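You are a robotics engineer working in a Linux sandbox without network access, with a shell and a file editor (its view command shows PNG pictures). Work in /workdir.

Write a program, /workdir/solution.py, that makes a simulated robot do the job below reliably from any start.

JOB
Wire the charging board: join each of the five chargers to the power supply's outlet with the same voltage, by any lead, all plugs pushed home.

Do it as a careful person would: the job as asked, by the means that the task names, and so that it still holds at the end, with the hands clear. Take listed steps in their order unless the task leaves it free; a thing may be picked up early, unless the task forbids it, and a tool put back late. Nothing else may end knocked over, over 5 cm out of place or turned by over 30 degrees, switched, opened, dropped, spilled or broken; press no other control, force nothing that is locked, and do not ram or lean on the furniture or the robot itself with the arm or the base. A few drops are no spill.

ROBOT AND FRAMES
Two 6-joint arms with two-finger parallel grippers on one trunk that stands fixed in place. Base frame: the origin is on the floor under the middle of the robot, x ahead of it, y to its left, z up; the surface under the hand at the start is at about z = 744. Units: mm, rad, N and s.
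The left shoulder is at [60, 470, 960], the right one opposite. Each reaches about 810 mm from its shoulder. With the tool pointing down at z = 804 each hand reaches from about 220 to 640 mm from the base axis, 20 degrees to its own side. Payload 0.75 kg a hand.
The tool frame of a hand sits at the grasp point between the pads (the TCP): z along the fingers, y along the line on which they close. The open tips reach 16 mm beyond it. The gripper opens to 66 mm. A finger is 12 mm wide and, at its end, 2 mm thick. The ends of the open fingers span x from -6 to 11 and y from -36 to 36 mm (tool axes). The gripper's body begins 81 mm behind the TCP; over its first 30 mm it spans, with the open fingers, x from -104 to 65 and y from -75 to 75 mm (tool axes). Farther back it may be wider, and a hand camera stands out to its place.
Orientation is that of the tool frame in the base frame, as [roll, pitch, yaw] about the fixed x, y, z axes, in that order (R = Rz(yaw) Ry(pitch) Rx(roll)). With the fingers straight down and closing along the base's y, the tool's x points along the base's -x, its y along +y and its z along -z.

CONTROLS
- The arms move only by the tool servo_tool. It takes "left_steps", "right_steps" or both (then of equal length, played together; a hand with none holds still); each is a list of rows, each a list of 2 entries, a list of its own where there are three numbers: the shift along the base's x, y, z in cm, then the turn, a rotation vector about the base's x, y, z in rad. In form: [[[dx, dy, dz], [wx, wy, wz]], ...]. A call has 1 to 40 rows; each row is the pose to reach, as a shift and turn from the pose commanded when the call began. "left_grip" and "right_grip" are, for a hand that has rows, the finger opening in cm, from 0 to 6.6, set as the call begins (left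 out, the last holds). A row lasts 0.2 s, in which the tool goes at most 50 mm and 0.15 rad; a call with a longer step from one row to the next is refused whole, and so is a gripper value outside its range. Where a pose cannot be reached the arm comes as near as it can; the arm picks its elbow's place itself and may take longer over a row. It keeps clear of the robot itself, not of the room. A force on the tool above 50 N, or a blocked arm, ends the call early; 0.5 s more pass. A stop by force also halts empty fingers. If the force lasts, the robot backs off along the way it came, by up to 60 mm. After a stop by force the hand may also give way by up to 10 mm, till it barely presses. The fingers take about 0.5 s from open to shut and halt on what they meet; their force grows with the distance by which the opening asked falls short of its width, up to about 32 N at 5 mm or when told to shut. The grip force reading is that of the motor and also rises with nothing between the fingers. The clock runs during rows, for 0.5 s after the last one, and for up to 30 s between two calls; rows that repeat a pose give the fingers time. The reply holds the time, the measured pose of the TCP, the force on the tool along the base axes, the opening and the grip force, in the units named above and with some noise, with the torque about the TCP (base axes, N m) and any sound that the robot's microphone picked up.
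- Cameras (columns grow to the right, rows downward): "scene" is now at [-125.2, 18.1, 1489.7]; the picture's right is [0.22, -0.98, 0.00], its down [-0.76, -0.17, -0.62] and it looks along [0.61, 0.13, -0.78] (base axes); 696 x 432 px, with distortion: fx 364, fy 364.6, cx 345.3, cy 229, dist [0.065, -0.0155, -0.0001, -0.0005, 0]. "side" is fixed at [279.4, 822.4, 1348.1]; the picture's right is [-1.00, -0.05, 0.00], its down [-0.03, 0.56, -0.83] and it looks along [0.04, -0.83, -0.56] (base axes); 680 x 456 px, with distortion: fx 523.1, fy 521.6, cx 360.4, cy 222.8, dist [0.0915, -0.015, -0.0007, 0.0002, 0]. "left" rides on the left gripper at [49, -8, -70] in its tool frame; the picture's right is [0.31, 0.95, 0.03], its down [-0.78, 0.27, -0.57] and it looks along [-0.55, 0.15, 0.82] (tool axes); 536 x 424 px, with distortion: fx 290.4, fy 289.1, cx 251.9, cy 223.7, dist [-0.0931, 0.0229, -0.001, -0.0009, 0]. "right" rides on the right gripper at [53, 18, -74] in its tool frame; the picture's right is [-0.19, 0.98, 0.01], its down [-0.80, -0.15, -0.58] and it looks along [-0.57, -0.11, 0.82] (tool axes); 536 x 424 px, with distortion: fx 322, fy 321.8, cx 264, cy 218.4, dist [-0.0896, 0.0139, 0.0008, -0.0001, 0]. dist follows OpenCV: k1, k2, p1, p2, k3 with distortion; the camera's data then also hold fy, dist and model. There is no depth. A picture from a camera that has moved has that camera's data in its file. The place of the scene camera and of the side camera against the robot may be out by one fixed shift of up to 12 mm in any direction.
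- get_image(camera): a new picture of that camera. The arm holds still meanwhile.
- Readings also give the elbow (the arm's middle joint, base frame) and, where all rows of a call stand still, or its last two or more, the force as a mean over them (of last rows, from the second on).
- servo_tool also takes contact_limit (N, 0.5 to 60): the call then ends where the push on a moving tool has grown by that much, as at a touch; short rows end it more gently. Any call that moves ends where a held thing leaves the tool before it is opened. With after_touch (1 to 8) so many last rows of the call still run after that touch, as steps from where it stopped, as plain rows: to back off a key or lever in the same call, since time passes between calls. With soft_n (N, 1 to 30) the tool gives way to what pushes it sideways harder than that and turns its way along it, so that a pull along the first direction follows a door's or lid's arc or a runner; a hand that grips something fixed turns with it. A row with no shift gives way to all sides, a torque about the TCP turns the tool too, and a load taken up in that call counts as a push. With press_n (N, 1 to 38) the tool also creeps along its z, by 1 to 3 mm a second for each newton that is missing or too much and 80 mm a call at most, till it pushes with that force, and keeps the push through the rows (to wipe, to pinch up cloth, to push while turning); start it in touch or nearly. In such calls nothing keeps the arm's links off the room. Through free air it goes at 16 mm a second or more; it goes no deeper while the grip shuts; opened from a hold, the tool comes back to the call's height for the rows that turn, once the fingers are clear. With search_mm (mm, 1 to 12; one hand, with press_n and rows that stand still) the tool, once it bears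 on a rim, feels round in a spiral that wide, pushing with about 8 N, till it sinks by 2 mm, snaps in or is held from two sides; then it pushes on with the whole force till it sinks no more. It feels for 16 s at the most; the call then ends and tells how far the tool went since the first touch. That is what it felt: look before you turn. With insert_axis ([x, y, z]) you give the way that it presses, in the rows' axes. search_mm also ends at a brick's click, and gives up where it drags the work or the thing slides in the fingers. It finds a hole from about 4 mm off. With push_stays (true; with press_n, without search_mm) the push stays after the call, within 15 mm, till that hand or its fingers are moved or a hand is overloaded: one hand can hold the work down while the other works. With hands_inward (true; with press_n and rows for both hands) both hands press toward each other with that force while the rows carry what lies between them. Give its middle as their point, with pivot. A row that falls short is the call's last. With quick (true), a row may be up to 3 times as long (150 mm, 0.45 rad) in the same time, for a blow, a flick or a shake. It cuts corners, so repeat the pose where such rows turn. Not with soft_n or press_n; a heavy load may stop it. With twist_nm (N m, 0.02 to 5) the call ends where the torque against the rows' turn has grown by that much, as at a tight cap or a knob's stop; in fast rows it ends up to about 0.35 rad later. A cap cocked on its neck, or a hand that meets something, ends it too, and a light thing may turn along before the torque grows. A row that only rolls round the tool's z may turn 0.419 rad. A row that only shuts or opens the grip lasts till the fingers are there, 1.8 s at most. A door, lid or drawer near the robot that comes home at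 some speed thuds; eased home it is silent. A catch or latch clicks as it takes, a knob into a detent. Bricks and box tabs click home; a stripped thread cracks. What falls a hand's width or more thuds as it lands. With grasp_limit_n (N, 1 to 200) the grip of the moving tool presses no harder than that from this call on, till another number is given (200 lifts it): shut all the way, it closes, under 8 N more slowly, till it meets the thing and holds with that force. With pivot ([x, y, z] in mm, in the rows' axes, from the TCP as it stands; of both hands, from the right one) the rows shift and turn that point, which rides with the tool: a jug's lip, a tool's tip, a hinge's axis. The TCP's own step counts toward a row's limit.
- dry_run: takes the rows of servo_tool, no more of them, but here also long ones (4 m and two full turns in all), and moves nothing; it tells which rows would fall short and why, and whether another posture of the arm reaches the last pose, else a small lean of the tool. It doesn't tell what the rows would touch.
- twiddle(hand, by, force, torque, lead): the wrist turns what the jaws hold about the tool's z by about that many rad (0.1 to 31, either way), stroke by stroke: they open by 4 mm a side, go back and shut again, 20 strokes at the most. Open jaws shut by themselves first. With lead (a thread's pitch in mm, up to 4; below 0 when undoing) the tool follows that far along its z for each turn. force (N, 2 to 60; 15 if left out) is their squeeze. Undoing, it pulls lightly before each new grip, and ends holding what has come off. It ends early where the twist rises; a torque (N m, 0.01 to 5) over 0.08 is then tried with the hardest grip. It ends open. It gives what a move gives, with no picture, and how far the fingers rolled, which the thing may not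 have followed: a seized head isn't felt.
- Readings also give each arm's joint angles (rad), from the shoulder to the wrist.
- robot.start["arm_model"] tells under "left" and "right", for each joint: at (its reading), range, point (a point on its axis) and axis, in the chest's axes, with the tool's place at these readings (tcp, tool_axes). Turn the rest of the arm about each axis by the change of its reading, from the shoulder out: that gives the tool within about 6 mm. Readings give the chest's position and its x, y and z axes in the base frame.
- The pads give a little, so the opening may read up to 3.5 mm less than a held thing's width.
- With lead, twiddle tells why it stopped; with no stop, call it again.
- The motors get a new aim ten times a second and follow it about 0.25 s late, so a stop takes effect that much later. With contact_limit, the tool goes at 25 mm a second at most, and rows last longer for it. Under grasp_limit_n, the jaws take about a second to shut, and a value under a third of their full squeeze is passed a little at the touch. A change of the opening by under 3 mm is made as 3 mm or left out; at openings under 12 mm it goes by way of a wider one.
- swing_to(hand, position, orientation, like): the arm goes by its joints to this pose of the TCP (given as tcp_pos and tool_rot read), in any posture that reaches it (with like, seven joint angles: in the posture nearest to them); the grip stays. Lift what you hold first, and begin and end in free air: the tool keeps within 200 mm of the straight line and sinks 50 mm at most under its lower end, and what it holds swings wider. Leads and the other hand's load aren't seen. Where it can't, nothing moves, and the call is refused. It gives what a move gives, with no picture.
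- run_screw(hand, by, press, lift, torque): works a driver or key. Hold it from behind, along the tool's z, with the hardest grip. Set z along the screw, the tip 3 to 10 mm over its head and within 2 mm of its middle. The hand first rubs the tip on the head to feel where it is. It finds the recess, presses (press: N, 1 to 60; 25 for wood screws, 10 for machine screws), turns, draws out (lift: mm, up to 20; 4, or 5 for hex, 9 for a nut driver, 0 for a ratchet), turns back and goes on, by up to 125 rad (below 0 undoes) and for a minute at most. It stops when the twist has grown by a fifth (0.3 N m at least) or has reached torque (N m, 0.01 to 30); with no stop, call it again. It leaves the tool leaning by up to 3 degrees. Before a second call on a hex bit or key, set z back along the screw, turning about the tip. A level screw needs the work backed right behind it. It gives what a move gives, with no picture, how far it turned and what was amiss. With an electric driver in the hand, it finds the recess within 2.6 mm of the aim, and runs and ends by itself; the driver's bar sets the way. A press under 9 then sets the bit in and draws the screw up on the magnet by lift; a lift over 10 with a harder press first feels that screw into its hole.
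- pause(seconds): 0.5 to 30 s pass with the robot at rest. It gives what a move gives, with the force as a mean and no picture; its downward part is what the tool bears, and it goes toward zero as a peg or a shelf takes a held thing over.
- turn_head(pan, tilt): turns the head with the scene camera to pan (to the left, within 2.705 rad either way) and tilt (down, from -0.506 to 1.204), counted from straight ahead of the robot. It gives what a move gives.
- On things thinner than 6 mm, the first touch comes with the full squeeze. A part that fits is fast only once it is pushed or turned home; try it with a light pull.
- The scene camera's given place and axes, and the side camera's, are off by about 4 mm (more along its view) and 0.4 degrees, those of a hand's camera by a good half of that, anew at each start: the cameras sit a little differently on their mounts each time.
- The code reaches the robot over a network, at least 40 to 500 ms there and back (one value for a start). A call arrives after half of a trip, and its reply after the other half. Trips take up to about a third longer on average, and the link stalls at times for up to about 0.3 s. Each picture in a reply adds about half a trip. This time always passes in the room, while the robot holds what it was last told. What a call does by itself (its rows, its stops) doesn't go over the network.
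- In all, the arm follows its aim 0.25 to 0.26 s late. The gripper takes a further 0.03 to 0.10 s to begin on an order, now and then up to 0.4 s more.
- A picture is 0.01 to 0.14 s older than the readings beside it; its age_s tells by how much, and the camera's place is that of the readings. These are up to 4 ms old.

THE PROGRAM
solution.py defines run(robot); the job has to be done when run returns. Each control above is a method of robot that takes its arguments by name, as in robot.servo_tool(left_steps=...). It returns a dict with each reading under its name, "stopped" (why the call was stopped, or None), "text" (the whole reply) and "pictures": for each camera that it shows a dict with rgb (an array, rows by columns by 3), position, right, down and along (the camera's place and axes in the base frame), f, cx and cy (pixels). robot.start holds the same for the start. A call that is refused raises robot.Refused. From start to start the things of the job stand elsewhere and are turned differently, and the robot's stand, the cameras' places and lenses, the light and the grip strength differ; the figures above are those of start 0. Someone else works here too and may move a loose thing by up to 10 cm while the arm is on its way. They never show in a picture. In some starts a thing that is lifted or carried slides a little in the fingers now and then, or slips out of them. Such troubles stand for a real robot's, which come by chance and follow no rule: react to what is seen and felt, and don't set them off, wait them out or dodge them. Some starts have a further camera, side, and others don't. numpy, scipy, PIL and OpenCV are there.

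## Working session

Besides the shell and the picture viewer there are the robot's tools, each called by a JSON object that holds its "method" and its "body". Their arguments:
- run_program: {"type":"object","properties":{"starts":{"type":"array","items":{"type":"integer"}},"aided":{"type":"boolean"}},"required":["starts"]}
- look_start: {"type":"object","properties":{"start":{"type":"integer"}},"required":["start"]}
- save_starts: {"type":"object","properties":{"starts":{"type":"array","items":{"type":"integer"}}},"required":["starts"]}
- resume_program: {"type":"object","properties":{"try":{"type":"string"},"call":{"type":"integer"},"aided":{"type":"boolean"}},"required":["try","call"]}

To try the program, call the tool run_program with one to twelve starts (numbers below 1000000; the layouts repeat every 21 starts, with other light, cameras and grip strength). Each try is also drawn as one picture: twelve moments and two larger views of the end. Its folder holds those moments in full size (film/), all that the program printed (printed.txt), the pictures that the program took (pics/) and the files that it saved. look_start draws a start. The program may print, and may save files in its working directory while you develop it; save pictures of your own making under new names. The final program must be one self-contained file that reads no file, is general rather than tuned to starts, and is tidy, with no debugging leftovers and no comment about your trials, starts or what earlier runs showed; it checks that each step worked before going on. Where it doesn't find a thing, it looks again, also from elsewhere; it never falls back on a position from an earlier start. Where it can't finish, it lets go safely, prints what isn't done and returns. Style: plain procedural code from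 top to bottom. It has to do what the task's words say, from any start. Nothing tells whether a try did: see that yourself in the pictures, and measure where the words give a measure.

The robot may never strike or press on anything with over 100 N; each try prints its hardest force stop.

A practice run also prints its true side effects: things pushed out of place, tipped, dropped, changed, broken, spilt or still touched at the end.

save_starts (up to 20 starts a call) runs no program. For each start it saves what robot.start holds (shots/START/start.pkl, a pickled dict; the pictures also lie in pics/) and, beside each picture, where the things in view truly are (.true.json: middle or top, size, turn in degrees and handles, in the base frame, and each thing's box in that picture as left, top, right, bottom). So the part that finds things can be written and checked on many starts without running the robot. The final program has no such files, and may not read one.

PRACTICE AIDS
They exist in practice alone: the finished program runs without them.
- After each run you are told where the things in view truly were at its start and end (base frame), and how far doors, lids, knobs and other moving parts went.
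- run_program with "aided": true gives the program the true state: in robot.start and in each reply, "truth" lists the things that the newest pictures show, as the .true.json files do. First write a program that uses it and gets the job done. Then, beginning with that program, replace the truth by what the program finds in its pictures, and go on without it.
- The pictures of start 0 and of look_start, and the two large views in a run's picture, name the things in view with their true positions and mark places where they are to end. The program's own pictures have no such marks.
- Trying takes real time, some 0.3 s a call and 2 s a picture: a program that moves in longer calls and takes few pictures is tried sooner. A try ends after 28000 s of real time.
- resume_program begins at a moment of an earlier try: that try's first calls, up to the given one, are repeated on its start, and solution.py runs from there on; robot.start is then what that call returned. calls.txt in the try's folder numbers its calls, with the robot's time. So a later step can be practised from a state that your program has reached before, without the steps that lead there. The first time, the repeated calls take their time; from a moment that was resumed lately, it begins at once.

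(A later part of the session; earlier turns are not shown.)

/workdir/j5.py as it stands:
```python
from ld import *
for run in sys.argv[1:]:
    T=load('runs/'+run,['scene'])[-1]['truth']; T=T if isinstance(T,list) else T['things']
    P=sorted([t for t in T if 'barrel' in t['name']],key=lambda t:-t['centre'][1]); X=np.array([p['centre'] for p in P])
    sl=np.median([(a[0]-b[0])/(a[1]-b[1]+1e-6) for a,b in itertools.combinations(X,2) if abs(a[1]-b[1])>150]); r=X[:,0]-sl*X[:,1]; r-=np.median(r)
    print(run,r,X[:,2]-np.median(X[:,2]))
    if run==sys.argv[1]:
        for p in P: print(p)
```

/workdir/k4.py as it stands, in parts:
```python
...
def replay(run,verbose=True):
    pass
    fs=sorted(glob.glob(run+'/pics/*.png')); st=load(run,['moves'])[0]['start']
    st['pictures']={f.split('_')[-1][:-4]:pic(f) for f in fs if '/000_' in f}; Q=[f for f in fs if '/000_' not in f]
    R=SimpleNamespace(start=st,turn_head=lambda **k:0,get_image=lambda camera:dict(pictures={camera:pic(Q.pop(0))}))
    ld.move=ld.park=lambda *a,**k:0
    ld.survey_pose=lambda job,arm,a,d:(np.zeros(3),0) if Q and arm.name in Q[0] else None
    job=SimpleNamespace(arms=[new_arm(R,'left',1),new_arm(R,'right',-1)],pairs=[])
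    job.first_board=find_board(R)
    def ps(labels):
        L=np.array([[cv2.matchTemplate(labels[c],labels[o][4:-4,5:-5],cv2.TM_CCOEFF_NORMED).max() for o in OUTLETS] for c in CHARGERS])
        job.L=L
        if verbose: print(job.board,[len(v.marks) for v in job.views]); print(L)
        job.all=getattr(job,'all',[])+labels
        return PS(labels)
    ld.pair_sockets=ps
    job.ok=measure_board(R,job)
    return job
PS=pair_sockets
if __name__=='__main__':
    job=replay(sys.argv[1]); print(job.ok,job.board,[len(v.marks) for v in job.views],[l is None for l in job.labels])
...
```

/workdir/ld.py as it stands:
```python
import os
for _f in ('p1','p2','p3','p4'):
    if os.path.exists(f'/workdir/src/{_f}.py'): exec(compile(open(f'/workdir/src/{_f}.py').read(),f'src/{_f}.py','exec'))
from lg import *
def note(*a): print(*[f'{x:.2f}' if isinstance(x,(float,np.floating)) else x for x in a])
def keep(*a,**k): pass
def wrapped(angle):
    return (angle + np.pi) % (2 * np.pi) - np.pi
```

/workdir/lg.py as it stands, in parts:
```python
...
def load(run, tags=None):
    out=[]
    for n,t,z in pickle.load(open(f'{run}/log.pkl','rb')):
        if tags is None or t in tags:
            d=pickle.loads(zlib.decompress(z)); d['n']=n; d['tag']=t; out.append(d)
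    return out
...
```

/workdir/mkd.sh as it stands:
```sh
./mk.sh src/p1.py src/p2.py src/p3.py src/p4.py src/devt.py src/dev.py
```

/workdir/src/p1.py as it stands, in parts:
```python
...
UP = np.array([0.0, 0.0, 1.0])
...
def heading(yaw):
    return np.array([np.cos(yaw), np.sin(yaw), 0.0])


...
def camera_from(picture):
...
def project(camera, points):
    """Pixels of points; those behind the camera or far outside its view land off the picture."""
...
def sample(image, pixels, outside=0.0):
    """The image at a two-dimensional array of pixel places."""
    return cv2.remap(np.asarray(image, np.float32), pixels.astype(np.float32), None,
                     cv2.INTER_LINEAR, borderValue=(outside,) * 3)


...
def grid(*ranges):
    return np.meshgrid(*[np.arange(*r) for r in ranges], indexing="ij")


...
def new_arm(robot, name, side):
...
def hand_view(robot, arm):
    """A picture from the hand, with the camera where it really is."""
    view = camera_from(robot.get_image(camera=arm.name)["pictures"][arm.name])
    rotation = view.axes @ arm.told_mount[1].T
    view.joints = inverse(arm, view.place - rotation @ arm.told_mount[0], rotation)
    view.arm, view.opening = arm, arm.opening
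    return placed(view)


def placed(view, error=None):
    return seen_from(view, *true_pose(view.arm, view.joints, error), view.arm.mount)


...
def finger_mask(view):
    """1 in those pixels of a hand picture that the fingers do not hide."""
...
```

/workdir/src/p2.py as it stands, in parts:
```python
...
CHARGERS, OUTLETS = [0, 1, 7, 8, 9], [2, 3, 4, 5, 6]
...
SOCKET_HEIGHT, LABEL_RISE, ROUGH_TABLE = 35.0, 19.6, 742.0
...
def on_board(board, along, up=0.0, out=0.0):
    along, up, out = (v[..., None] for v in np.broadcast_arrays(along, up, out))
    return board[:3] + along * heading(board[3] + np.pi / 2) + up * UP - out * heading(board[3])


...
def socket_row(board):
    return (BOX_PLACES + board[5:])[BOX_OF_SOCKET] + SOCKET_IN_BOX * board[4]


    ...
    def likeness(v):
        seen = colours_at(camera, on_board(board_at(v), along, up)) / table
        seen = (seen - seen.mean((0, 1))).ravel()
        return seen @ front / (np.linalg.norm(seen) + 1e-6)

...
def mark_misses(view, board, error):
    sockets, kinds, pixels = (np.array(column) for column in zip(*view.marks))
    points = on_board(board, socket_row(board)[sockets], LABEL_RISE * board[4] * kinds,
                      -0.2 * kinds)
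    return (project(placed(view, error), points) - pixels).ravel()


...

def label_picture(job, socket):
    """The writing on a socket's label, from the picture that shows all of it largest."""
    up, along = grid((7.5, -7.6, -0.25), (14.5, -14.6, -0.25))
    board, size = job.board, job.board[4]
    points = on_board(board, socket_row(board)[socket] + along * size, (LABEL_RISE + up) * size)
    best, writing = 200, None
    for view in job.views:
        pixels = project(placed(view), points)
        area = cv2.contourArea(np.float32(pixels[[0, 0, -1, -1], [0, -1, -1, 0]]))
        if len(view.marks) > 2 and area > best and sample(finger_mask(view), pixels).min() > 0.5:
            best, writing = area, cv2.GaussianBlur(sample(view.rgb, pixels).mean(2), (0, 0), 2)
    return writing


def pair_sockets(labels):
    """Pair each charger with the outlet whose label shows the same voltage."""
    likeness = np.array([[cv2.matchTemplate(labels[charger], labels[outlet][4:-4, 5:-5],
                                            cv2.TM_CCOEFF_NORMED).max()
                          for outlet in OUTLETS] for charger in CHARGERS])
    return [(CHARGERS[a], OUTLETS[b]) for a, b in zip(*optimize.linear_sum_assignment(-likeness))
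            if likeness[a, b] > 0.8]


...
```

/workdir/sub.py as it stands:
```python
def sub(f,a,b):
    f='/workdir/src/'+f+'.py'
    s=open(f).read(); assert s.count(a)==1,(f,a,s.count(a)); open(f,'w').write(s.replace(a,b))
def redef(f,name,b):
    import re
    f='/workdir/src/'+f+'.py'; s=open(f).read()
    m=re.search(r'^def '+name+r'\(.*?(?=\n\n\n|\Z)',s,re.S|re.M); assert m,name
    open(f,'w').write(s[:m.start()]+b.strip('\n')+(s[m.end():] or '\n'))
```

View /workdir/v/m.png

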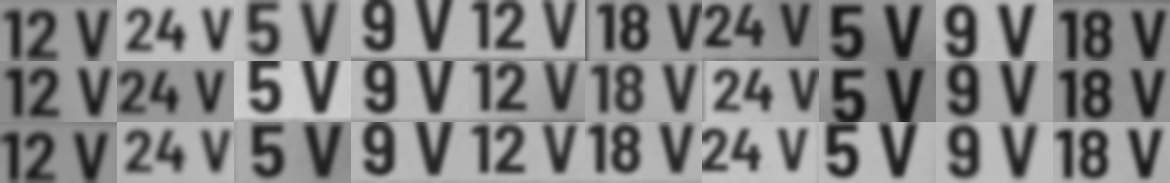

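```bash
cd /workdir && cat > k5.py <<'E'
from k4 import *
def resid(job):
    out=[]
    for v in job.views:
        if len(v.marks)<2: continue
        s,k,px=(np.array(c) for c in zip(*v.marks)); b=job.board
        P=on_board(b,socket_row(b)[s],LABEL_RISE*b[4]*k); c=placed(v)
        r=optimize.least_squares(lambda d:(project(c,P+d[0]*heading(b[3]+np.pi/2)+d[1]*UP)-px).ravel(),[0,0])
        out.append(r.x)
    return np.array(out)
if __name__=='__main__':
  for run in sys.argv[1:]:
    C=load(run,['cal']); job=C[0]['job'] if C and C[0]['job'].views else replay(run,False)
    r=resid(job); c=open(run+'/calls.txt').read().split('\n'); t=[float(l.split()[1]) for l in c if l]
    lat=np.median([t[i]-t[i-1] for i in range(1,len(t)) if 'get_image' in c[i]]); age=json.load(open(sorted(glob.glob(run+'/pics/*left.json'))[2]))['age_s']
    print(run,'rms',r.std(0),'max',abs(r).max(0),'lat',round(lat,2),'age',age, 'L',np.sort(job.L.max(1))[:2])
    if '109' in run: print(r.T.round(1)); print([a.error[:6] for a in job.arms])
E
python3 k5.py runs/026_start109 runs/025_start{85,90,91,93,96,103,104} 2>&1 | cut -c1-220
```

```text
runs/026_start109 rms [0.91 0.7 ] max [2.25 1.7 ] lat 0.4 age 0.139 L [0.76 0.84]
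[[-1.3 -0.4  0.5 -0.8  0.6  0.5 -0.2 -0.3  0.2  2.3  0.  -0.7  0.7  1.4 -1.2  0.4 -0.7 -1.1]
 [ 0.2 -0.1 -1.5  0.3 -0.3 -0.4 -0.   0.8  0.1  0.8 -0.5 -1.7 -0.6  0.4 -0.1  0.7  0.9 -0. ]]
[array([-0.01,  0.  , -0.  ,  0.04, -0.01,  0.02]), array([-0.01,  0.  ,  0.  , -0.01,  0.02, -0.02])]
runs/025_start85 rms [0.44 0.55] max [0.7  1.24] lat 0.2 age 0.049 L [0.97 0.98]
runs/025_start90 rms [0.35 0.25] max [0.71 0.42] lat 0.1 age 0.037 L [0.98 0.99]
runs/025_start91 rms [0.53 0.48] max [1.15 1.2 ] lat 0.4 age 0.027 L [0.98 0.99]
runs/025_start93 rms [0.38 0.52] max [1.27 1.67] lat 0.2 age 0.046 L [0.84 0.99]
runs/025_start96 rms [0.72 0.87] max [2.11 2.87] lat 0.1 age 0.129 L [0.97 0.98]
runs/025_start103 rms [0.72 0.64] max [1.49 1.51] lat 0.1 age 0.075 L [0.98 0.98]
runs/025_start104 rms [0.37 0.58] max [0.78 1.17] lat 0.0 age 0.11 L [0.98 0.99]
```

```bash
cd /workdir && cat > k6.py <<'E'
from k5 import *
for run in sys.argv[1:]:
    d=load(run,['moves'])[0]; M={m['n']:m for m in d['moves']}; st=d['start']
    fs=sorted(glob.glob(run+'/pics/*.png')); st['pictures']={f.split('_')[-1][:-4]:pic(f) for f in fs if '/000_' in f}
    R=SimpleNamespace(start=st); A={n:new_arm(R,n,s) for n,s in (('left',1),('right',-1))}
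    calls=[int(l.split()[0]) for l in open(run+'/calls.txt') if 'get_image' in l]; D=[]
    for n,f in zip(calls,[f for f in fs if '/000_' not in f]):
        h=f.split('_')[-1][:-4]
        if h in A and n-1 in M:
            c=camera_from(pic(f)); a=A[h]; rot=c.axes@a.told_mount[1].T
            D.append(c.place-rot@a.told_mount[0]-M[n-1]['tcp_pos'])
    D=np.array(D); print(run,len(D),'moved between reply and picture: rms',D.std(0),'max',abs(D).max(0))
E
python3 k6.py runs/026_start109 runs/025_start{85,90,91,96,104}
```

```text
runs/026_start109 52 moved between reply and picture: rms [0.51 0.39 0.38] max [2.36 1.05 1.16]
runs/025_start85 71 moved between reply and picture: rms [0.3  0.28 0.32] max [0.73 0.78 1.1 ]
runs/025_start90 78 moved between reply and picture: rms [0.25 0.26 0.24] max [0.85 0.77 0.67]
runs/025_start91 72 moved between reply and picture: rms [0.39 0.36 0.46] max [1.11 1.04 2.33]
runs/025_start96 109 moved between reply and picture: rms [0.32 0.3  0.31] max [1.03 0.87 1.16]
runs/025_start104 76 moved between reply and picture: rms [0.23 0.22 0.34] max [0.74 0.68 0.72]
```

```bash
cd /workdir && python3 - <<'E'
from sub import *
sub('p1','''    """A picture from the hand, with the camera where it really is."""
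''','''    """A picture from the hand once it has come to rest, with the camera where it really is."""
    robot.pause(seconds=0.5)
''')
redef('p2','label_picture','''
def label_picture(job, socket):
    """The writing on a socket's label, from the picture that shows all of it largest."""
    up, along = grid((7.5, -7.6, -0.25), (14.5, -14.6, -0.25))
    board, size = job.board, job.board[4]
    points = on_board(board, socket_row(board)[socket] + along * size, (LABEL_RISE + up) * size)
    best, writing = 200, None
    for view in (view for view in job.views if len(view.marks) > 2):
        miss = np.median(mark_misses(view, board, view.arm.error).reshape(-1, 2), 0)
        pixels = project(placed(view), points) - miss
        area = cv2.contourArea(np.float32(pixels[[0, 0, -1, -1], [0, -1, -1, 0]]))
        if area > best and sample(finger_mask(view), pixels).min() > 0.5:
            best, writing = area, cv2.GaussianBlur(sample(view.rgb, pixels).mean(2), (0, 0), 2)
    return writing
''')
sub('p2','''    return [(CHARGERS[a], OUTLETS[b]) for a, b in zip(*optimize.linear_sum_assignment(-likeness))
            if likeness[a, b] > 0.8]
''','''    return [(CHARGERS[a], OUTLETS[b]) for a, b in enumerate(likeness.argmax(1))
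            if likeness[:, b].argmax() == a and likeness[a, b] > 0.85]
''')
E
sed -i 's/turn_head=lambda \*\*k:0,/turn_head=lambda **k:0,pause=lambda **k:0,/' k4.py
cat > k7.py <<'E'
from k4 import *
from multiprocessing import Pool
def one(run):
    try:
        j=replay(run,False); L=j.L[:,[2,4,0,1,3]]; d=np.diag(L).copy(); np.fill_diagonal(L,0)
        return f"{run[5:]} {j.ok} rounds {len(j.all)//10} min {d.min():.2f} margin {min((d-L.max(1)).min(),(d-L.max(0)).min()):.2f}"
    except Exception as e: return run+' '+repr(e)[:50]
print(' | '.join(Pool(4).map(one,sys.argv[1:])))
E
OMP_NUM_THREADS=1 python3 k7.py runs/026_start109 runs/025_start{85,90,91,93,96,103,104} runs/021_start* runs/018_start*; ./mkd.sh
```

```text
026_start109 True rounds 1 min 0.98 margin 0.07 | 025_start85 True rounds 1 min 0.98 margin 0.07 | 025_start90 True rounds 1 min 0.98 margin 0.08 | 025_start91 True rounds 1 min 0.98 margin 0.07 | 025_start93 True rounds 1 min 0.99 margin 0.08 | 025_start96 True rounds 1 min 0.98 margin 0.08 | 025_start103 True rounds 1 min 0.99 margin 0.08 | 025_start104 True rounds 1 min 0.98 margin 0.08 | 021_start64 True rounds 1 min 0.97 margin 0.07 | 021_start69 True rounds 1 min 0.97 margin 0.08 | 021_start70 True rounds 1 min 0.97 margin 0.06 | 021_start72 True rounds 1 min 0.98 margin 0.06 | 021_start78 True rounds 1 min 0.99 margin 0.08 | 021_start79 True rounds 1 min 0.99 margin 0.07 | 021_start80 True rounds 1 min 0.98 margin 0.06 | 021_start81 True rounds 1 min 0.98 margin 0.07 | 018_start43 True rounds 1 min 0.99 margin 0.07 | 018_start48 True rounds 1 min 0.98 margin 0.07 | 018_start49 True rounds 1 min 0.98 margin 0.07 | 018_start51 True rounds 1 min 0.99 margin 0.08 | 018_start53 True rounds 1 min 0.97 margin 0.08 | 018_start57 True rounds 1 min 0.98 margin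 0.07 | 018_start58 True rounds 1 min 0.98 margin 0.07 | 018_start59 True rounds 1 min 0.99 margin 0.06
```

{"method": "run_program", "body": {"starts": [98,109,126,128,129,131,134,136], "aided": true}}

```text
start 98: the program ran to its end; ended at 1108 s after 572 calls; force stops 0; side effects: none; picture: runs/027_start98/film.png
truly, at the start (base frame, mm): black lead middle [247.0, -135.0, 740.0]; black barrel plug middle [275.0, 79.0, 743.0], turned -36.0 degrees; black barrel plug middle [236.0, -342.0, 743.0], turned -33.0 degrees; red lead middle [289.0, -184.0, 739.0]; red barrel plug middle [305.0, 35.0, 743.0], turned -118.0 degrees; red barrel plug middle [296.0, -403.0, 743.0], turned 48.0 degrees; white lead middle [399.0, -203.0, 742.0]; white barrel plug middle [463.0, -29.0, 743.0], turned 24.0 degrees; white barrel plug middle [462.0, -402.0, 743.0], turned -43.0 degrees; blue lead middle [336.0, -78.0, 739.0]; blue barrel plug middle [281.0, 134.0, 743.0], turned -61.0 degrees; blue barrel plug middle [359.0, -293.0, 743.0], turned 20.0 degrees; yellow lead middle [413.0, -96.0, 740.0]; yellow barrel plug middle [461.0, 118.0, 743.0], turned -152.0 degrees; yellow barrel plug middle [382.0, -307.0, 743.0], turned -85.0 degrees; insert box middle [359.0, -473.0, 756.0], turned -83.0 degrees
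truly, at the end (base frame, mm): black lead middle [383.0, -304.0, 755.0]; black barrel plug middle [485.0, -173.0, 772.0], turned 85.0 degrees; black barrel plug middle [462.0, -433.0, 772.0], turned 85.0 degrees; red lead middle [392.0, -82.0, 754.0]; red barrel plug middle [503.0, 25.0, 772.0], turned 88.0 degrees; red barrel plug middle [482.0, -211.0, 772.0], turned 138.0 degrees; white lead middle [387.0, -223.0, 752.0]; white barrel plug middle [492.0, -96.0, 772.0], turned 119.0 degrees; white barrel plug middle [469.0, -359.0, 772.0], turned 85.0 degrees; blue lead middle [407.0, -22.0, 755.0]; blue barrel plug middle [511.0, 114.0, 772.0], turned 100.0 degrees; blue barrel plug middle [489.0, -135.0, 772.0], turned 85.0 degrees; yellow lead middle [402.0, -135.0, 757.0]; yellow barrel plug middle [496.0, -58.0, 772.0], turned 85.0 degrees; yellow barrel plug middle [475.0, -284.0, 772.0], turned -93.0 degrees; insert box middle [359.0, -473.0, 756.0], turned -83.0 degrees

start 109: the program ran to its end; ended at 1001 s after 509 calls; force stops 0; side effects: none; picture: runs/027_start109/film.png
truly, at the start (base frame, mm): black lead middle [292.0, 55.0, 742.0]; black barrel plug middle [262.0, 264.0, 745.0], turned 166.0 degrees; black barrel plug middle [283.0, -160.0, 745.0], turned -120.0 degrees; red lead middle [334.0, 103.0, 742.0]; red barrel plug middle [359.0, 310.0, 745.0], turned 144.0 degrees; red barrel plug middle [357.0, -108.0, 745.0], turned -42.0 degrees; white lead middle [412.0, 3.0, 742.0]; white barrel plug middle [368.0, 214.0, 745.0], turned 170.0 degrees; white barrel plug middle [406.0, -205.0, 745.0], turned -36.0 degrees; blue lead middle [453.0, 144.0, 742.0]; blue barrel plug middle [421.0, 356.0, 745.0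], turned 110.0 degrees; blue barrel plug middle [496.0, -70.0, 745.0], turned 65.0 degrees; yellow lead middle [437.0, 58.0, 743.0]; yellow barrel plug middle [407.0, 271.0, 745.0], turned -167.0 degrees; yellow barrel plug middle [464.0, -152.0, 745.0], turned -173.0 degrees; lever handle middle [531.0, 567.0, 830.0], turned 96.0 degrees
truly, at the end (base frame, mm): black lead middle [431.0, -79.0, 755.0]; black barrel plug middle [511.0, 56.0, 774.0], turned 90.0 degrees; black barrel plug middle [538.0, -206.0, 773.0], turned -175.0 degrees; red lead middle [398.0, 203.0, 757.0]; red barrel plug middle [480.0, 341.0, 773.0], turned -85.0 degrees; red barrel plug middle [507.0, 92.0, 773.0], turned 122.0 degrees; white lead middle [409.0, 44.0, 754.0]; white barrel plug middle [499.0, 165.0, 773.0], turned -178.0 degrees; white barrel plug middle [523.0, -57.0, 773.0], turned -106.0 degrees; blue lead middle [403.0, 131.0, 753.0]; blue barrel plug middle [490.0, 251.0, 773.0], turned 154.0 degrees; blue barrel plug middle [515.0, 18.0, 773.0], turned -85.0 degrees; yellow lead middle [426.0, -10.0, 755.0]; yellow barrel plug middle [503.0, 129.0, 773.0], turned 169.0 degrees; yellow barrel plug middle [530.0, -132.0, 773.0], turned -113.0 degrees; left case latch middle [594.0, -507.0, 966.0], turned to 85.0 degrees (shut 0.0, open 85.0)
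truly, parts that move: left case latch turns from 0 (shut) to 85 (open) degrees: 85 at the start, 85 to 85 on the way, 85 at the end

start 126: the program ran to its end; ended at 998 s after 560 calls; force stops 0; side effects: none; picture: runs/027_start126/film.png
truly, at the start (base frame, mm): black lead middle [325.0, 22.0, 747.0]; black barrel plug middle [286.0, 203.0, 750.0], turned 54.0 degrees; black barrel plug middle [311.0, -166.0, 750.0], turned -115.0 degrees; red lead middle [381.0, 137.0, 747.0]; red barrel plug middle [389.0, 356.0, 750.0], turned 126.0 degrees; red barrel plug middle [382.0, -81.0, 750.0], turned -22.0 degrees; white lead middle [423.0, 122.0, 747.0]; white barrel plug middle [422.0, 341.0, 750.0], turned -167.0 degrees; white barrel plug middle [424.0, -97.0, 750.0], turned 23.0 degrees; blue lead middle [385.0, 151.0, 748.0]; blue barrel plug middle [332.0, 360.0, 750.0], turned -109.0 degrees; blue barrel plug middle [398.0, -61.0, 750.0], turned -82.0 degrees; yellow lead middle [445.0, 1.0, 747.0]; yellow barrel plug middle [479.0, 212.0, 750.0], turned 175.0 degrees; yellow barrel plug middle [399.0, -206.0, 750.0], turned -44.0 degrees; insert box middle [408.0, -310.0, 765.0], turned -93.0 degrees
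truly, at the end (base frame, mm): black lead middle [409.0, -99.0, 761.0]; black barrel plug middle [503.0, 29.0, 779.0], turned 90.0 degrees; black barrel plug middle [501.0, -234.0, 779.0], turned -150.0 degrees; red lead middle [402.0, 113.0, 760.0]; red barrel plug middle [503.0, 226.0, 779.0], turned -170.0 degrees; red barrel plug middle [502.0, -8.0, 779.0], turned -92.0 degrees; white lead middle [413.0, 59.0, 764.0]; white barrel plug middle [503.0, 141.0, 779.0], turned -140.0 degrees; white barrel plug middle [502.0, -84.0, 779.0], turned -96.0 degrees; blue lead middle [411.0, 173.0, 762.0]; blue barrel plug middle [503.0, 316.0, 779.0], turned 90.0 degrees; blue barrel plug middle [503.0, 66.0, 779.0], turned -46.0 degrees; yellow lead middle [407.0, -28.0, 759.0]; yellow barrel plug middle [503.0, 103.0, 778.0], turned 153.0 degrees; yellow barrel plug middle [502.0, -159.0, 779.0], turned -111.0 degrees; left case latch middle [543.0, -568.0, 986.0], turned to 85.0 degrees (shut 0.0, open 85.0)
truly, parts that move: left case latch turns from 0 (shut) to 85 (open) degrees: 85 at the start, 85 to 85 on the way, 85 at the end

start 128: the program ran to its end; ended at 1226 s after 646 calls; force stops 0; side effects: none; picture: runs/027_start128/film.png
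truly, at the start (base frame, mm): black lead middle [308.0, 58.0, 749.0]; black barrel plug middle [298.0, 264.0, 753.0], turned 92.0 degrees; black barrel plug middle [257.0, -152.0, 753.0], turned -118.0 degrees; red lead middle [340.0, 82.0, 749.0]; red barrel plug middle [367.0, 301.0, 753.0], turned 122.0 degrees; red barrel plug middle [313.0, -137.0, 753.0], turned -28.0 degrees; white lead middle [349.0, -21.0, 749.0]; white barrel plug middle [380.0, 197.0, 753.0], turned 176.0 degrees; white barrel plug middle [319.0, -240.0, 753.0], turned -5.0 degrees; blue lead middle [459.0, -73.0, 749.0]; blue barrel plug middle [525.0, 129.0, 753.0], turned 91.0 degrees; blue barrel plug middle [391.0, -273.0, 753.0], turned -118.0 degrees; yellow lead middle [423.0, 121.0, 750.0]; yellow barrel plug middle [504.0, 278.0, 753.0], turned 96.0 degrees; yellow barrel plug middle [389.0, -76.0, 753.0], turned -97.0 degrees; insert box middle [278.0, -309.0, 768.0], turned -123.0 degrees
truly, at the end (base frame, mm): black lead middle [434.0, 164.0, 765.0]; black barrel plug middle [545.0, 278.0, 782.0], turned 167.0 degrees; black barrel plug middle [521.0, 29.0, 783.0], turned 82.0 degrees; red lead middle [431.0, 58.0, 769.0]; red barrel plug middle [537.0, 188.0, 782.0], turned -173.0 degrees; red barrel plug middle [514.0, -50.0, 782.0], turned -98.0 degrees; white lead middle [418.0, -8.0, 762.0]; white barrel plug middle [529.0, 107.0, 782.0], turned -161.0 degrees; white barrel plug middle [507.0, -120.0, 782.0], turned 116.0 degrees; blue lead middle [434.0, -124.0, 773.0]; blue barrel plug middle [517.0, -11.0, 783.0], turned 88.0 degrees; blue barrel plug middle [493.0, -269.0, 782.0], turned 179.0 degrees; yellow lead middle [420.0, -44.0, 765.0]; yellow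 barrel plug middle [525.0, 68.0, 782.0], turned -172.0 degrees; yellow barrel plug middle [500.0, -195.0, 783.0], turned -98.0 degrees; left case latch middle [520.0, -601.0, 973.0], turned to 85.0 degrees (shut 0.0, open 85.0)
truly, parts that move: left case latch turns from 0 (shut) to 85 (open) degrees: 85 at the start, 85 to 85 on the way, 85 at the end

start 129: the program ran to its end; ended at 1211 s after 745 calls; force stops 0; side effects: none; picture: runs/027_start129/film.png
truly, at the start (base frame, mm): black lead middle [345.0, -74.0, 753.0]; black barrel plug middle [266.0, 115.0, 755.0], turned 148.0 degrees; black barrel plug middle [432.0, -252.0, 754.0], turned -65.0 degrees; red lead middle [305.0, 60.0, 751.0]; red barrel plug middle [284.0, 279.0, 754.0], turned 124.0 degrees; red barrel plug middle [318.0, -159.0, 754.0], turned 2.0 degrees; white lead middle [341.0, -24.0, 751.0]; white barrel plug middle [348.0, 196.0, 754.0], turned -150.0 degrees; white barrel plug middle [334.0, -243.0, 754.0], turned 11.0 degrees; blue lead middle [447.0, -47.0, 751.0]; blue barrel plug middle [390.0, 165.0, 754.0], turned -106.0 degrees; blue barrel plug middle [504.0, -259.0, 754.0], turned 15.0 degrees; yellow lead middle [409.0, 64.0, 752.0]; yellow barrel plug middle [416.0, 281.0, 754.0], turned -20.0 degrees; yellow barrel plug middle [416.0, -149.0, 754.0], turned -5.0 degrees; insert box middle [340.0, -324.0, 769.0], turned -41.0 degrees
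truly, at the end (base frame, mm): black lead middle [462.0, -137.0, 772.0]; black barrel plug middle [513.0, -10.0, 784.0], turned 92.0 degrees; black barrel plug middle [528.0, -272.0, 783.0], turned -127.0 degrees; red lead middle [406.0, 146.0, 766.0]; red barrel plug middle [496.0, 277.0, 783.0], turned -178.0 degrees; red barrel plug middle [511.0, 27.0, 783.0], turned 95.0 degrees; white lead middle [410.0, 53.0, 766.0]; white barrel plug middle [501.0, 187.0, 783.0], turned -176.0 degrees; white barrel plug middle [516.0, -49.0, 783.0], turned 171.0 degrees; blue lead middle [421.0, -71.0, 766.0]; blue barrel plug middle [509.0, 65.0, 783.0], turned -172.0 degrees; blue barrel plug middle [524.0, -197.0, 783.0], turned -144.0 degrees; yellow lead middle [415.0, -20.0, 762.0]; yellow barrel plug middle [507.0, 103.0, 783.0], turned -133.0 degrees; yellow barrel plug middle [520.0, -122.0, 783.0], turned 155.0 degrees; lock cylinder middle [355.0, 474.0, 773.0], turned -87.0 degrees

start 131: the program ran to its end; ended at 908 s after 507 calls; force stops 0; side effects: none; picture: runs/027_start131/film.png
truly, at the start (base frame, mm): black lead middle [313.0, 19.0, 738.0]; black barrel plug middle [298.0, 238.0, 741.0], turned -173.0 degrees; black barrel plug middle [328.0, -201.0, 741.0], turned 10.0 degrees; red lead middle [333.0, 172.0, 738.0]; red barrel plug middle [246.0, 372.0, 741.0], turned 18.0 degrees; red barrel plug middle [371.0, -36.0, 741.0], turned -37.0 degrees; white lead middle [463.0, -34.0, 738.0]; white barrel plug middle [382.0, 170.0, 741.0], turned 54.0 degrees; white barrel plug middle [554.0, -234.0, 741.0], turned 31.0 degrees; blue lead middle [474.0, 117.0, 738.0]; blue barrel plug middle [421.0, 318.0, 741.0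], turned 99.0 degrees; blue barrel plug middle [396.0, -49.0, 741.0], turned -153.0 degrees; yellow lead middle [502.0, 84.0, 738.0]; yellow barrel plug middle [471.0, 290.0, 741.0], turned 48.0 degrees; yellow barrel plug middle [476.0, -123.0, 741.0], turned -80.0 degrees; insert box middle [368.0, -261.0, 756.0], turned -72.0 degrees
truly, at the end (base frame, mm): black lead middle [450.0, -67.0, 751.0]; black barrel plug middle [530.0, 74.0, 770.0], turned 97.0 degrees; black barrel plug middle [561.0, -186.0, 770.0], turned -132.0 degrees; red lead middle [413.0, 220.0, 754.0]; red barrel plug middle [495.0, 360.0, 770.0], turned -85.0 degrees; red barrel plug middle [525.0, 112.0, 770.0], turned 160.0 degrees; white lead middle [430.0, 57.0, 750.0]; white barrel plug middle [516.0, 188.0, 770.0], turned -140.0 degrees; white barrel plug middle [543.0, -38.0, 770.0], turned -84.0 degrees; blue lead middle [420.0, 139.0, 750.0]; blue barrel plug middle [506.0, 270.0, 770.0], turned -142.0 degrees; blue barrel plug middle [534.0, 35.0, 770.0], turned 98.0 degrees; yellow lead middle [443.0, 9.0, 751.0]; yellow barrel plug middle [521.0, 150.0, 770.0], turned -103.0 degrees; yellow barrel plug middle [552.0, -112.0, 770.0], turned 73.0 degrees; lock cylinder middle [342.0, 548.0, 759.0], turned -83.0 degrees

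start 134: the program ran to its end; ended at 1278 s after 770 calls; force stops 0; side effects: none; picture: runs/027_start134/film.png
truly, at the start (base frame, mm): black lead middle [357.0, -134.0, 742.0]; black barrel plug middle [318.0, 82.0, 745.0], turned -164.0 degrees; black barrel plug middle [397.0, -350.0, 745.0], turned 20.0 degrees; red lead middle [347.0, -20.0, 744.0]; red barrel plug middle [396.0, 177.0, 745.0], turned 38.0 degrees; red barrel plug middle [354.0, -229.0, 745.0], turned 20.0 degrees; white lead middle [404.0, -108.0, 742.0]; white barrel plug middle [361.0, 106.0, 745.0], turned -100.0 degrees; white barrel plug middle [423.0, -325.0, 745.0], turned 76.0 degrees; blue lead middle [443.0, 36.0, 742.0]; blue barrel plug middle [382.0, 237.0, 745.0], turned 75.0 degrees; blue barrel plug middle [450.0, -182.0, 745.0], turned -38.0 degrees; yellow lead middle [483.0, -54.0, 742.0]; yellow barrel plug middle [474.0, 160.0, 745.0], turned 22.0 degrees; yellow barrel plug middle [548.0, -257.0, 745.0], turned 56.0 degrees; insert box middle [361.0, -410.0, 762.0], turned -100.0 degrees
truly, at the end (base frame, mm): black lead middle [453.0, -201.0, 756.0]; black barrel plug middle [535.0, -62.0, 774.0], turned -85.0 degrees; black barrel plug middle [561.0, -322.0, 774.0], turned 177.0 degrees; red lead middle [459.0, 9.0, 753.0]; red barrel plug middle [512.0, 135.0, 774.0], turned 99.0 degrees; red barrel plug middle [539.0, -100.0, 774.0], turned 96.0 degrees; white lead middle [433.0, -70.0, 755.0]; white barrel plug middle [524.0, 52.0, 774.0], turned 99.0 degrees; white barrel plug middle [546.0, -173.0, 774.0], turned 153.0 degrees; blue lead middle [420.0, 101.0, 754.0]; blue barrel plug middle [506.0, 225.0, 774.0],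 turned -93.0 degrees; blue barrel plug middle [530.0, -23.0, 774.0], turned -79.0 degrees; yellow lead middle [456.0, -106.0, 760.0]; yellow barrel plug middle [527.0, 14.0, 774.0], turned 96.0 degrees; yellow barrel plug middle [554.0, -248.0, 774.0], turned -148.0 degrees; insert box middle [369.0, -509.0, 762.0], turned -82.0 degrees

start 136: the program ran to its end; ended at 1571 s after 1004 calls; force stops 1, the hardest at 50 N; side effects: none; picture: runs/027_start136/film.png
truly, at the start (base frame, mm): black lead middle [295.0, -168.0, 734.0]; black barrel plug middle [296.0, 49.0, 737.0], turned 134.0 degrees; black barrel plug middle [310.0, -374.0, 737.0], turned -103.0 degrees; red lead middle [317.0, -33.0, 735.0]; red barrel plug middle [308.0, 185.0, 737.0], turned -154.0 degrees; red barrel plug middle [340.0, -245.0, 737.0], turned -64.0 degrees; white lead middle [331.0, -84.0, 737.0]; white barrel plug middle [385.0, 112.0, 737.0], turned 39.0 degrees; white barrel plug middle [404.0, -275.0, 737.0], turned 158.0 degrees; blue lead middle [455.0, -49.0, 737.0]; blue barrel plug middle [466.0, 168.0, 737.0], turned 34.0 degrees; blue barrel plug middle [511.0, -233.0, 737.0], turned -108.0 degrees; yellow lead middle [440.0, -150.0, 735.0]; yellow barrel plug middle [453.0, 68.0, 737.0], turned 126.0 degrees; yellow barrel plug middle [473.0, -363.0, 737.0], turned -160.0 degrees; insert box middle [334.0, -457.0, 752.0], turned -35.0 degrees
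truly, at the end (base frame, mm): black lead middle [411.0, -48.0, 750.0]; black barrel plug middle [506.0, 73.0, 767.0], turned -89.0 degrees; black barrel plug middle [520.0, -167.0, 767.0], turned 94.0 degrees; red lead middle [418.0, 25.0, 748.0]; red barrel plug middle [501.0, 163.0, 767.0], turned -101.0 degrees; red barrel plug middle [515.0, -87.0, 767.0], turned 88.0 degrees; white lead middle [455.0, -176.0, 755.0]; white barrel plug middle [511.0, -8.0, 767.0], turned 95.0 degrees; white barrel plug middle [524.0, -237.0, 767.0], turned 153.0 degrees; blue lead middle [441.0, -246.0, 758.0]; blue barrel plug middle [517.0, -127.0, 768.0], turned 95.0 degrees; blue barrel plug middle [532.0, -386.0, 767.0], turned 95.0 degrees; yellow lead middle [430.0, -195.0, 742.0]; yellow barrel plug middle [513.0, -47.0, 767.0], turned -92.0 degrees; yellow barrel plug middle [528.0, -312.0, 767.0], turned 100.0 degrees; insert box middle [346.0, -552.0, 752.0], turned -88.0 degrees
```

```bash
cd /workdir; cp -r src src_027; python3 ev.py runs/027_start* | sed 's/gaps.*//; s/ moved \[[^]]*\] dyaw [^ ]* pitch/ p/' | cut -c1-235
```

```text
== runs/027_start109 pairs True out 0.6 z-range 1 OK steps 10 
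== runs/027_start126 pairs True out 0.6 z-range 1 OK steps 12 
  [222] blue to 4 [-125 122] yaw -1.22 s1.02 | hold l behind 1 room [4. 0.]  m -0.04 | cl 10.10 h 4.17 lat -2.78 | lay at [-65 85] 0
  [335] white to 7 [-165 97] yaw 1.40 s0.74 | hold l behind 70 room [10. 12.]  m -0.18 | cl 3.20 h 0.58 lat -0.95 | lay at [-200 144] 0
== runs/027_start128 pairs True out 0.5 z-range 1 OK steps 13 
  [66] blue to 3 [102 21] yaw 1.57 s0.99
  [459] blue to 5 [61 27] yaw 1.05 s0.94 | hold r behind 78 room [12. 12.] roll -0.15 m -0.49 | cl 2.40 h 2.51 lat 1.40 | lay at [-19 204] 0
  [491] blue to 5 [-63 193] yaw 1.75 s1.12 | fit 0.55 p 0.01 | hold r direct behind -1.50 room [12. 12.]  m -0.17 | cl 11.70 h 2.23 lat -0.47 | front [12.15 -5.73 16.9] | [BLK] | push 4 [16.92 -18.06 13.] | FAILED | front [6.91 1.75 11
== runs/027_start129 pairs True out 0.5 z-range 1 OK steps 14 
  [426] black to 5 [75 131] yaw 1.75 s0.43 | hold r behind 62 room [4. 6.]  m -0.00 | cl 2.40 h 1.47 lat 0.11 | lay at [-20 204] 0
  [461] black to 5 [47 158] yaw 1.40 s0.93 | fit 0.69 p -0.19 | hold r behind 38 room [12. 12.]   | cl 2.00 h 2.06 lat -3.61 | lay at [-20 204] 0
  [491] black to 5 [0 201] yaw 1.75 s0.92 | hold r direct behind 1 room [12. 12.]  m -0.15 | cl 10.20 h 2.35 lat 0.19 | front [0.76 -0.38 3.43] | push 28 [-1.51 1.86 -4.93] | [BLK] | push 32 [-0.36 2.33 -4.46] | [BLK] | push 36 [-0.33 
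  [587] black to 5 [-15 176] yaw 1.40 s0.69 | fit 0.43 p -0.00 | hold r direct behind 1 room [12. 12.]  m -0.15 | cl 14.30 h 2.24 lat -1.26 | front [-11.81 3.16 -6.87] | push 28 [-14.47 4.4 -14.07] | [BLK] | push 32 [-12.42 4.3 -13.39]
  [663] black to 5 [7 161] yaw 0.35 s0.78 | fit 0.59 p -0.03 | hold r direct behind 1 room [12. 12.]  m -0.15 | cl 14.60 h 2.14 lat -0.67 | front [-0.76 -1.51 3.43] | push 24 [-1.25 0.17 -12.01] | [BLK] | SEATED 5
== runs/027_start131 pairs True out 0.3 z-range 0 OK steps 10 
== runs/027_start134 pairs True out 2.9 z-range 0 BAD steps 15 
  [366] yellow to 8 [-57 71] yaw -0.52 s0.39 | fit 0.19 p -0.02
  [378] yellow to 8 [42 81] yaw -3.14 s0.35 | fit 0.23 p -0.00
  [392] sweep
  [417] yellow to 8 [-405 92] yaw -1.22 s0.67 | fit 0.16 p -0.00
  [429] sweep
  [454] yellow to 8 [-46 93] yaw -0.35 s0.78 | fit 0.13 p 0.00
  [466] pull yellow | cable [-32 121] 0.63 [0. 0.] | cable [40 161] 0.59 [12. 5.] | cl 2.20 h 1.49 lat 0.19
  [627] seat 0 blue 0.98 [0.05 -0.51 -0.66] [0. 0.5 0.] 0.92 | cl 10.30 h 27.35 lat -0.36 | push 32 [0.58 -0.25 -10.36]
  [647] seat 1 red 0.99 [0.05 -0.51 -0.15] [0. 0. 0.] 0.91 | cl 10.30 h 26.85 lat -0.38 | push 32 [0.36 -0.08 -10.68]
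  [665] seat 2 white 0.98 [0.03 -0.25 -0.92] [0. 1. 0.] 0.75 | cl 10.30 h 28.28 lat 0.06 | push 26 [0.33 -0.16 -9.55] | [BLK] | push 32 [-0.18 -0.03 -9.42]
  [687] seat 3 yellow 0.98 [0.05 -0.51 -0.66] [0.5 1.5 0.79] 0.92 | cl 10.30 h 27.70 lat 0.08 | push 20 [0.1 -0.08 -8.89] | [BLK] | push 26 [-0.18 -0.1 -8.85] | [BLK] | push 32 [-0.3 -0. -8.89]
  [706] seat 4 blue 0.97 [-0.05 0.51 -0.15] [0. 1. 0.39] 0.87 | cl 10.60 h 27.11 lat -0.31 | push 32 [0.5 -0.36 -9.95]
  [728] seat 6 red 0.90 [-0.05 0.51 0.36] [-0.5 0.5 0.] 0.89 | cl 10.30 h 28.00 lat 0.19 | push 32 [0.31 -0.42 -10.77]
  [746] seat 7 white 0.99 [-0.05 0.51 0.36] [0.5 1.5 0.] 0.73 | cl 10.30 h 27.80 lat -0.07 | push 32 [0.23 -0.08 -9.12]
== runs/027_start136 pairs True out 0.5 z-range 1 OK steps 21 
  [106] blue to 2 [179 23] yaw 1.75 s1.26
  [410] blue to 9 [-152 30] yaw -0.17 s0.96 | hold r behind 102 room [5. 12.]   | cl 2.70 h 1.58 lat -1.58 | lay at [-109 69] 0
  [440] blue to 9 [-147 82] yaw -0.35 s0.93 | fit 0.53 p -0.01 | hold r behind 94 room [10.5 6.5]   | cl 1.10 h 0.98 lat -2.18 | lay at [-109 69] 0
  [473] blue to 9 [-156 98] yaw -0.87 s0.90 | fit 0.56 p -0.01 | hold r behind 1 room [12. 0.]   | cl 11.00 h 4.92 lat -6.17 | lay at [-170 160] 0
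  [504] blue to 9 [-179 155] yaw -1.05 s1.28 | hold r direct behind 1 room [12. 12.]  m -0.12 | cl 14.10 h 1.34 lat 1.00 | front [0.21 0.39 3.27] | push 24 [0.29 -0.57 -10.54] | SEATED 9
  [545] blue to 5 [90 34] yaw 1.57 s1.10 | fit 0.53 p -0.02 | hold r behind 86 room [0. 0.] roll -0.15 m -0.61 | cl 0.00 h 2.36 lat 3.10
  [574] blue to 5 [90 32] yaw 1.40 s1.12 | fit 0.54 p -0.03 | hold r behind 94 room [0. 0.] roll -0.45 m -1.12 | cl 0.00 h 7.56 lat 5.44
  [602] blue to 5 [89 30] yaw 1.40 s1.11 | fit 0.54 p -0.04 | hold r behind 94 room [0. 0.] roll -0.45 m -0.99 | cl 0.00 h 7.88 lat 6.85
  [630] blue to 5 [89 28] yaw 1.40 s1.07 | fit 0.51 p -0.07 | hold r behind 70 room [12. 0.] roll -0.60 m -1.58 | cl 2.70 h 3.67 lat 3.92 | BACK
  [660] pull blue | cable [-87 84] 0.73 [12. 12.] | cl 2.30 h 1.61 lat 1.87 | ['stop 3 (right hand): the force on the tool passed its limit at 50 N (the readings are']
  [690] blue to 5 [-326 72] yaw -1.92 s0.98 | fit 0.00 p 0.05
  [703] blue to 5 [-150 60] yaw 0.52 s1.21 | fit 0.88 p -0.30 | hold r direct behind 6 room [5. 12.]   | cl 11.00 h 7.56 lat 1.32 | front [0.78 -1.45 4.53] | push 16 [0.98 -1.53 2.52] | FAILED | front [-0.16 1.05 4.1] | push 16 [0.3 1.
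  [781] blue to 5 [-169 151] yaw 0.17 s1.24 | hold r direct behind 1 room [12. 9.] roll -0.15 m -0.44 | cl 15.20 h 2.83 lat -2.30 | front [0.18 -1.77 4.05] | push 28 [0.02 -0.56 -9.03] | SEATED 5
  [827] seat 0 red 0.99 [0.02 -0.27 0.38] [-0.5 1. 0.] 0.89 | cl 11.00 h 29.72 lat -0.91 | push 32 [-0.44 -0.19 -10.67]
  [849] seat 1 black 0.99 [0.02 -0.27 -0.16] [0. 0.5 0.] 0.76 | cl 11.00 h 26.28 lat -1.06 | push 26 [-0.02 -0.02 -10.72] | [BLK] | push 32 [0.24 0.11 -10.49]
  [868] seat 2 white 0.99 [-0.03 0.53 -0.96] [-1. 1.5 1.18] 0.75 | cl 15.60 h 33.30 lat -0.26 | push 26 [0.35 -0.1 -9.95] | [BLK] | push 32 [0.08 -0.29 -9.84]
  [891] seat 3 yellow 0.99 [-0.03 0.53 -1.23] [-0.5 -0.5 1.18] 0.92 | cl 11.00 h 29.65 lat 0.34 | push 26 [0.34 0.15 -11.98] | [BLK] | push 32 [-0.06 0.17 -11.9]
  [910] seat 4 red 0.98 [-0.02 0.27 -0.96] [-0.5 0.5 0.] 0.89 | cl 11.40 h 28.49 lat 0.43 | push 32 [0.45 0.22 -11.2]
  [931] seat 6 black 0.99 [-0.02 0.27 -0.96] [0. 0.5 0.] 0.68 | cl 11.00 h 30.53 lat 0.49 | push 32 [0.14 -0.03 -10.89]
  [951] seat 7 white 0.99 [-0.02 0.27 -0.43] [0.5 2. 0.] 0.72 | cl 11.00 h 29.40 lat 0.70 | push 32 [0.24 -0.19 -10.04]
  [969] seat 8 yellow 0.99 [0. 0. 0.11] [0. 1. 0.] 0.93 | cl 11.00 h 29.48 lat 0.33 | push 32 [0.31 -0.35 -10.23]
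  [987] seat 9 blue 0.99 [0. 0. 0.11] [1. 1.5 0.] 0.88 | cl 11.00 h 30.58 lat 0.42 | push 32 [0.45 -0.76 -10.51] | 
== runs/027_start98 pairs True out 0.4 z-range 0 OK steps 12 
  [146] red to 1 [151 207] yaw 1.40 s1.16 | hold r behind 3.50 room [2. 12.]   | cl 10.50 h 4.77 lat 1.93 | lay at [190 174] 0
  [382] white to 8 [-263 23] yaw -1.05 s0.80 | hold r behind 30 room [12. 12.] roll 0.15 m -0.22 | cl 4.10 h 2.09 lat -3.85 | lay at [-275 70] 0
```

```bash
cd /workdir; python3 j5.py runs/027_start134 | cut -c1-200; grep ' seat ' runs/027_start134/notes.txt | sed 's/  */ /g' | cut -c1-90; sed -n '/PLUG black to 5/,/SEATED/p' runs/027_start134/notes.txt | sed 's/  */ /g' | cut -c1-110; sed -n '/ seat 3/,/ seat 4/p' runs/027_start134/notes.txt | sed 's/  */ /g' | cut -c1-110
```

```text
[627 1080s] seat 0 blue 0.98 [ 0.05 -0.51 -0.66] [0. 0.5 0. ] 0.92
[647 1107s] seat 1 red 0.99 [ 0.05 -0.51 -0.15] [0. 0. 0.] 0.91
[665 1132s] seat 2 white 0.98 [ 0.03 -0.25 -0.92] [0. 1. 0.] 0.75
[687 1159s] seat 3 yellow 0.98 [ 0.05 -0.51 -0.66] [0.5 1.5 0.79] 0.92
[706 1192s] seat 4 blue 0.97 [-0.05 0.51 -0.15] [0. 1. 0.39] 0.87
[725 1218s] seat 5 black 0.98 [-0.05 0.51 -0.15] [-0.5 1. 0. ] 0.70
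[728 1221s] seat 6 red 0.90 [-0.05 0.51 0.36] [-0.5 0.5 0. ] 0.89
[746 1246s] seat 7 white 0.99 [-0.05 0.51 0.36] [0.5 1.5 0. ] 0.73
[764 1270s] seat 8 yellow 0.97 [-0.03 0.25 0.61] [0. 1. 0.] 0.92
[767 1273s] seat 9 black 0.98 [-0.03 0.25 1.12] [0. 1. 0.] 0.79
[586 1008s] ---- PLUG black to 5 [ 42 201] yaw 1.75 score 0.72
[595 1022s] fit 0.83 moved [-3.68 2.41 -0.26] dyaw 0.03 pitch -0.01
[595 1022s] hold r direct behind 1 room [12. 12.] roll 0.00 m -0.06
[600 1031s] down [ 1.67 -0.92 2.09] [ -5.3 -10.6 7.6]
[603 1034s] closed 10.30 [ 4.3 0. 11.92] hover 0.68 lateral 0.60
[611 1056s] front [-0.17 0.04 3.55] 10.30 [-8.7 -7.8 1.9]
[614 1059s] push 4 [-0.26 0.59 -1.4 ] 10.30 [-8.7 -6.3 1.9]
[615 1060s] push 8 [ 0.13 0.56 -2.74] 10.30 [-16.6 -10.5 3.6]
[616 1062s] push 12 [ 0.07 0.66 -4.53] 10.30 [-22.3 -13.5 5. ]
[617 1063s] push 16 [-0.01 0.43 -4.88] 10.30 [-21.1 -7.4 3.5]
[618 1064s] REPLY servo_tool ['heard: snap']
[618 1064s] push 20 [-0.21 0.68 -8.61] 10.30 [-19.1 -5.7 0.3]
[619 1066s] more 0.31
[622 1071s] SEATED 5
[687 1159s] seat 3 yellow 0.98 [ 0.05 -0.51 -0.66] [0.5 1.5 0.79] 0.92
[691 1166s] down [-1.28 -0.37 -0.4 ] [-7.6 9.5 2.8]
[694 1169s] closed 10.30 [ 0.56 0. 10.37] hover 27.70 lateral 0.08
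[695 1170s] push 12 [-0.09 -0.03 -8.71] 10.30 [-16.5 4.7 4.3]
[696 1172s] push 20 [ 0.1 -0.08 -8.89] 10.30 [-24. 6.2 2.6]
[697 1174s] REPLY servo_tool ['stopped in row 4 (left hand): the arm was blocked; the commanded pose is now th
[697 1174s] push 26 [-0.18 -0.1 -8.85] 10.30 [ 3.6 -3.3 2.5]
[698 1176s] REPLY servo_tool ['stopped in row 4 (left hand): the arm was blocked; the commanded pose is now th
[698 1176s] push 32 [-0.3 -0. -8.89] 10.30 [ 4.9 -5.5 2.9]
[706 1192s] seat 4 blue 0.97 [-0.05 0.51 -0.15] [0. 1. 0.39] 0.87Traceback (most recent call last):
  File "/workdir/j5.py", line 3, in <module>
    T=load('runs/'+run,['scene'])[-1]['truth']; T=T if isinstance(T,list) else T['things']
      ~~~~^^^^^^^^^^^^^^^^^^^^^^^
  File "/workdir/lg.py", line 6, in load
    for n,t,z in pickle.load(open(f'{run}/log.pkl','rb')):
                             ~~~~^^^^^^^^^^^^^^^^^^^^^^^
FileNotFoundError: [Errno 2] No such file or directory: 'runs/runs/027_start134/log.pkl'
```

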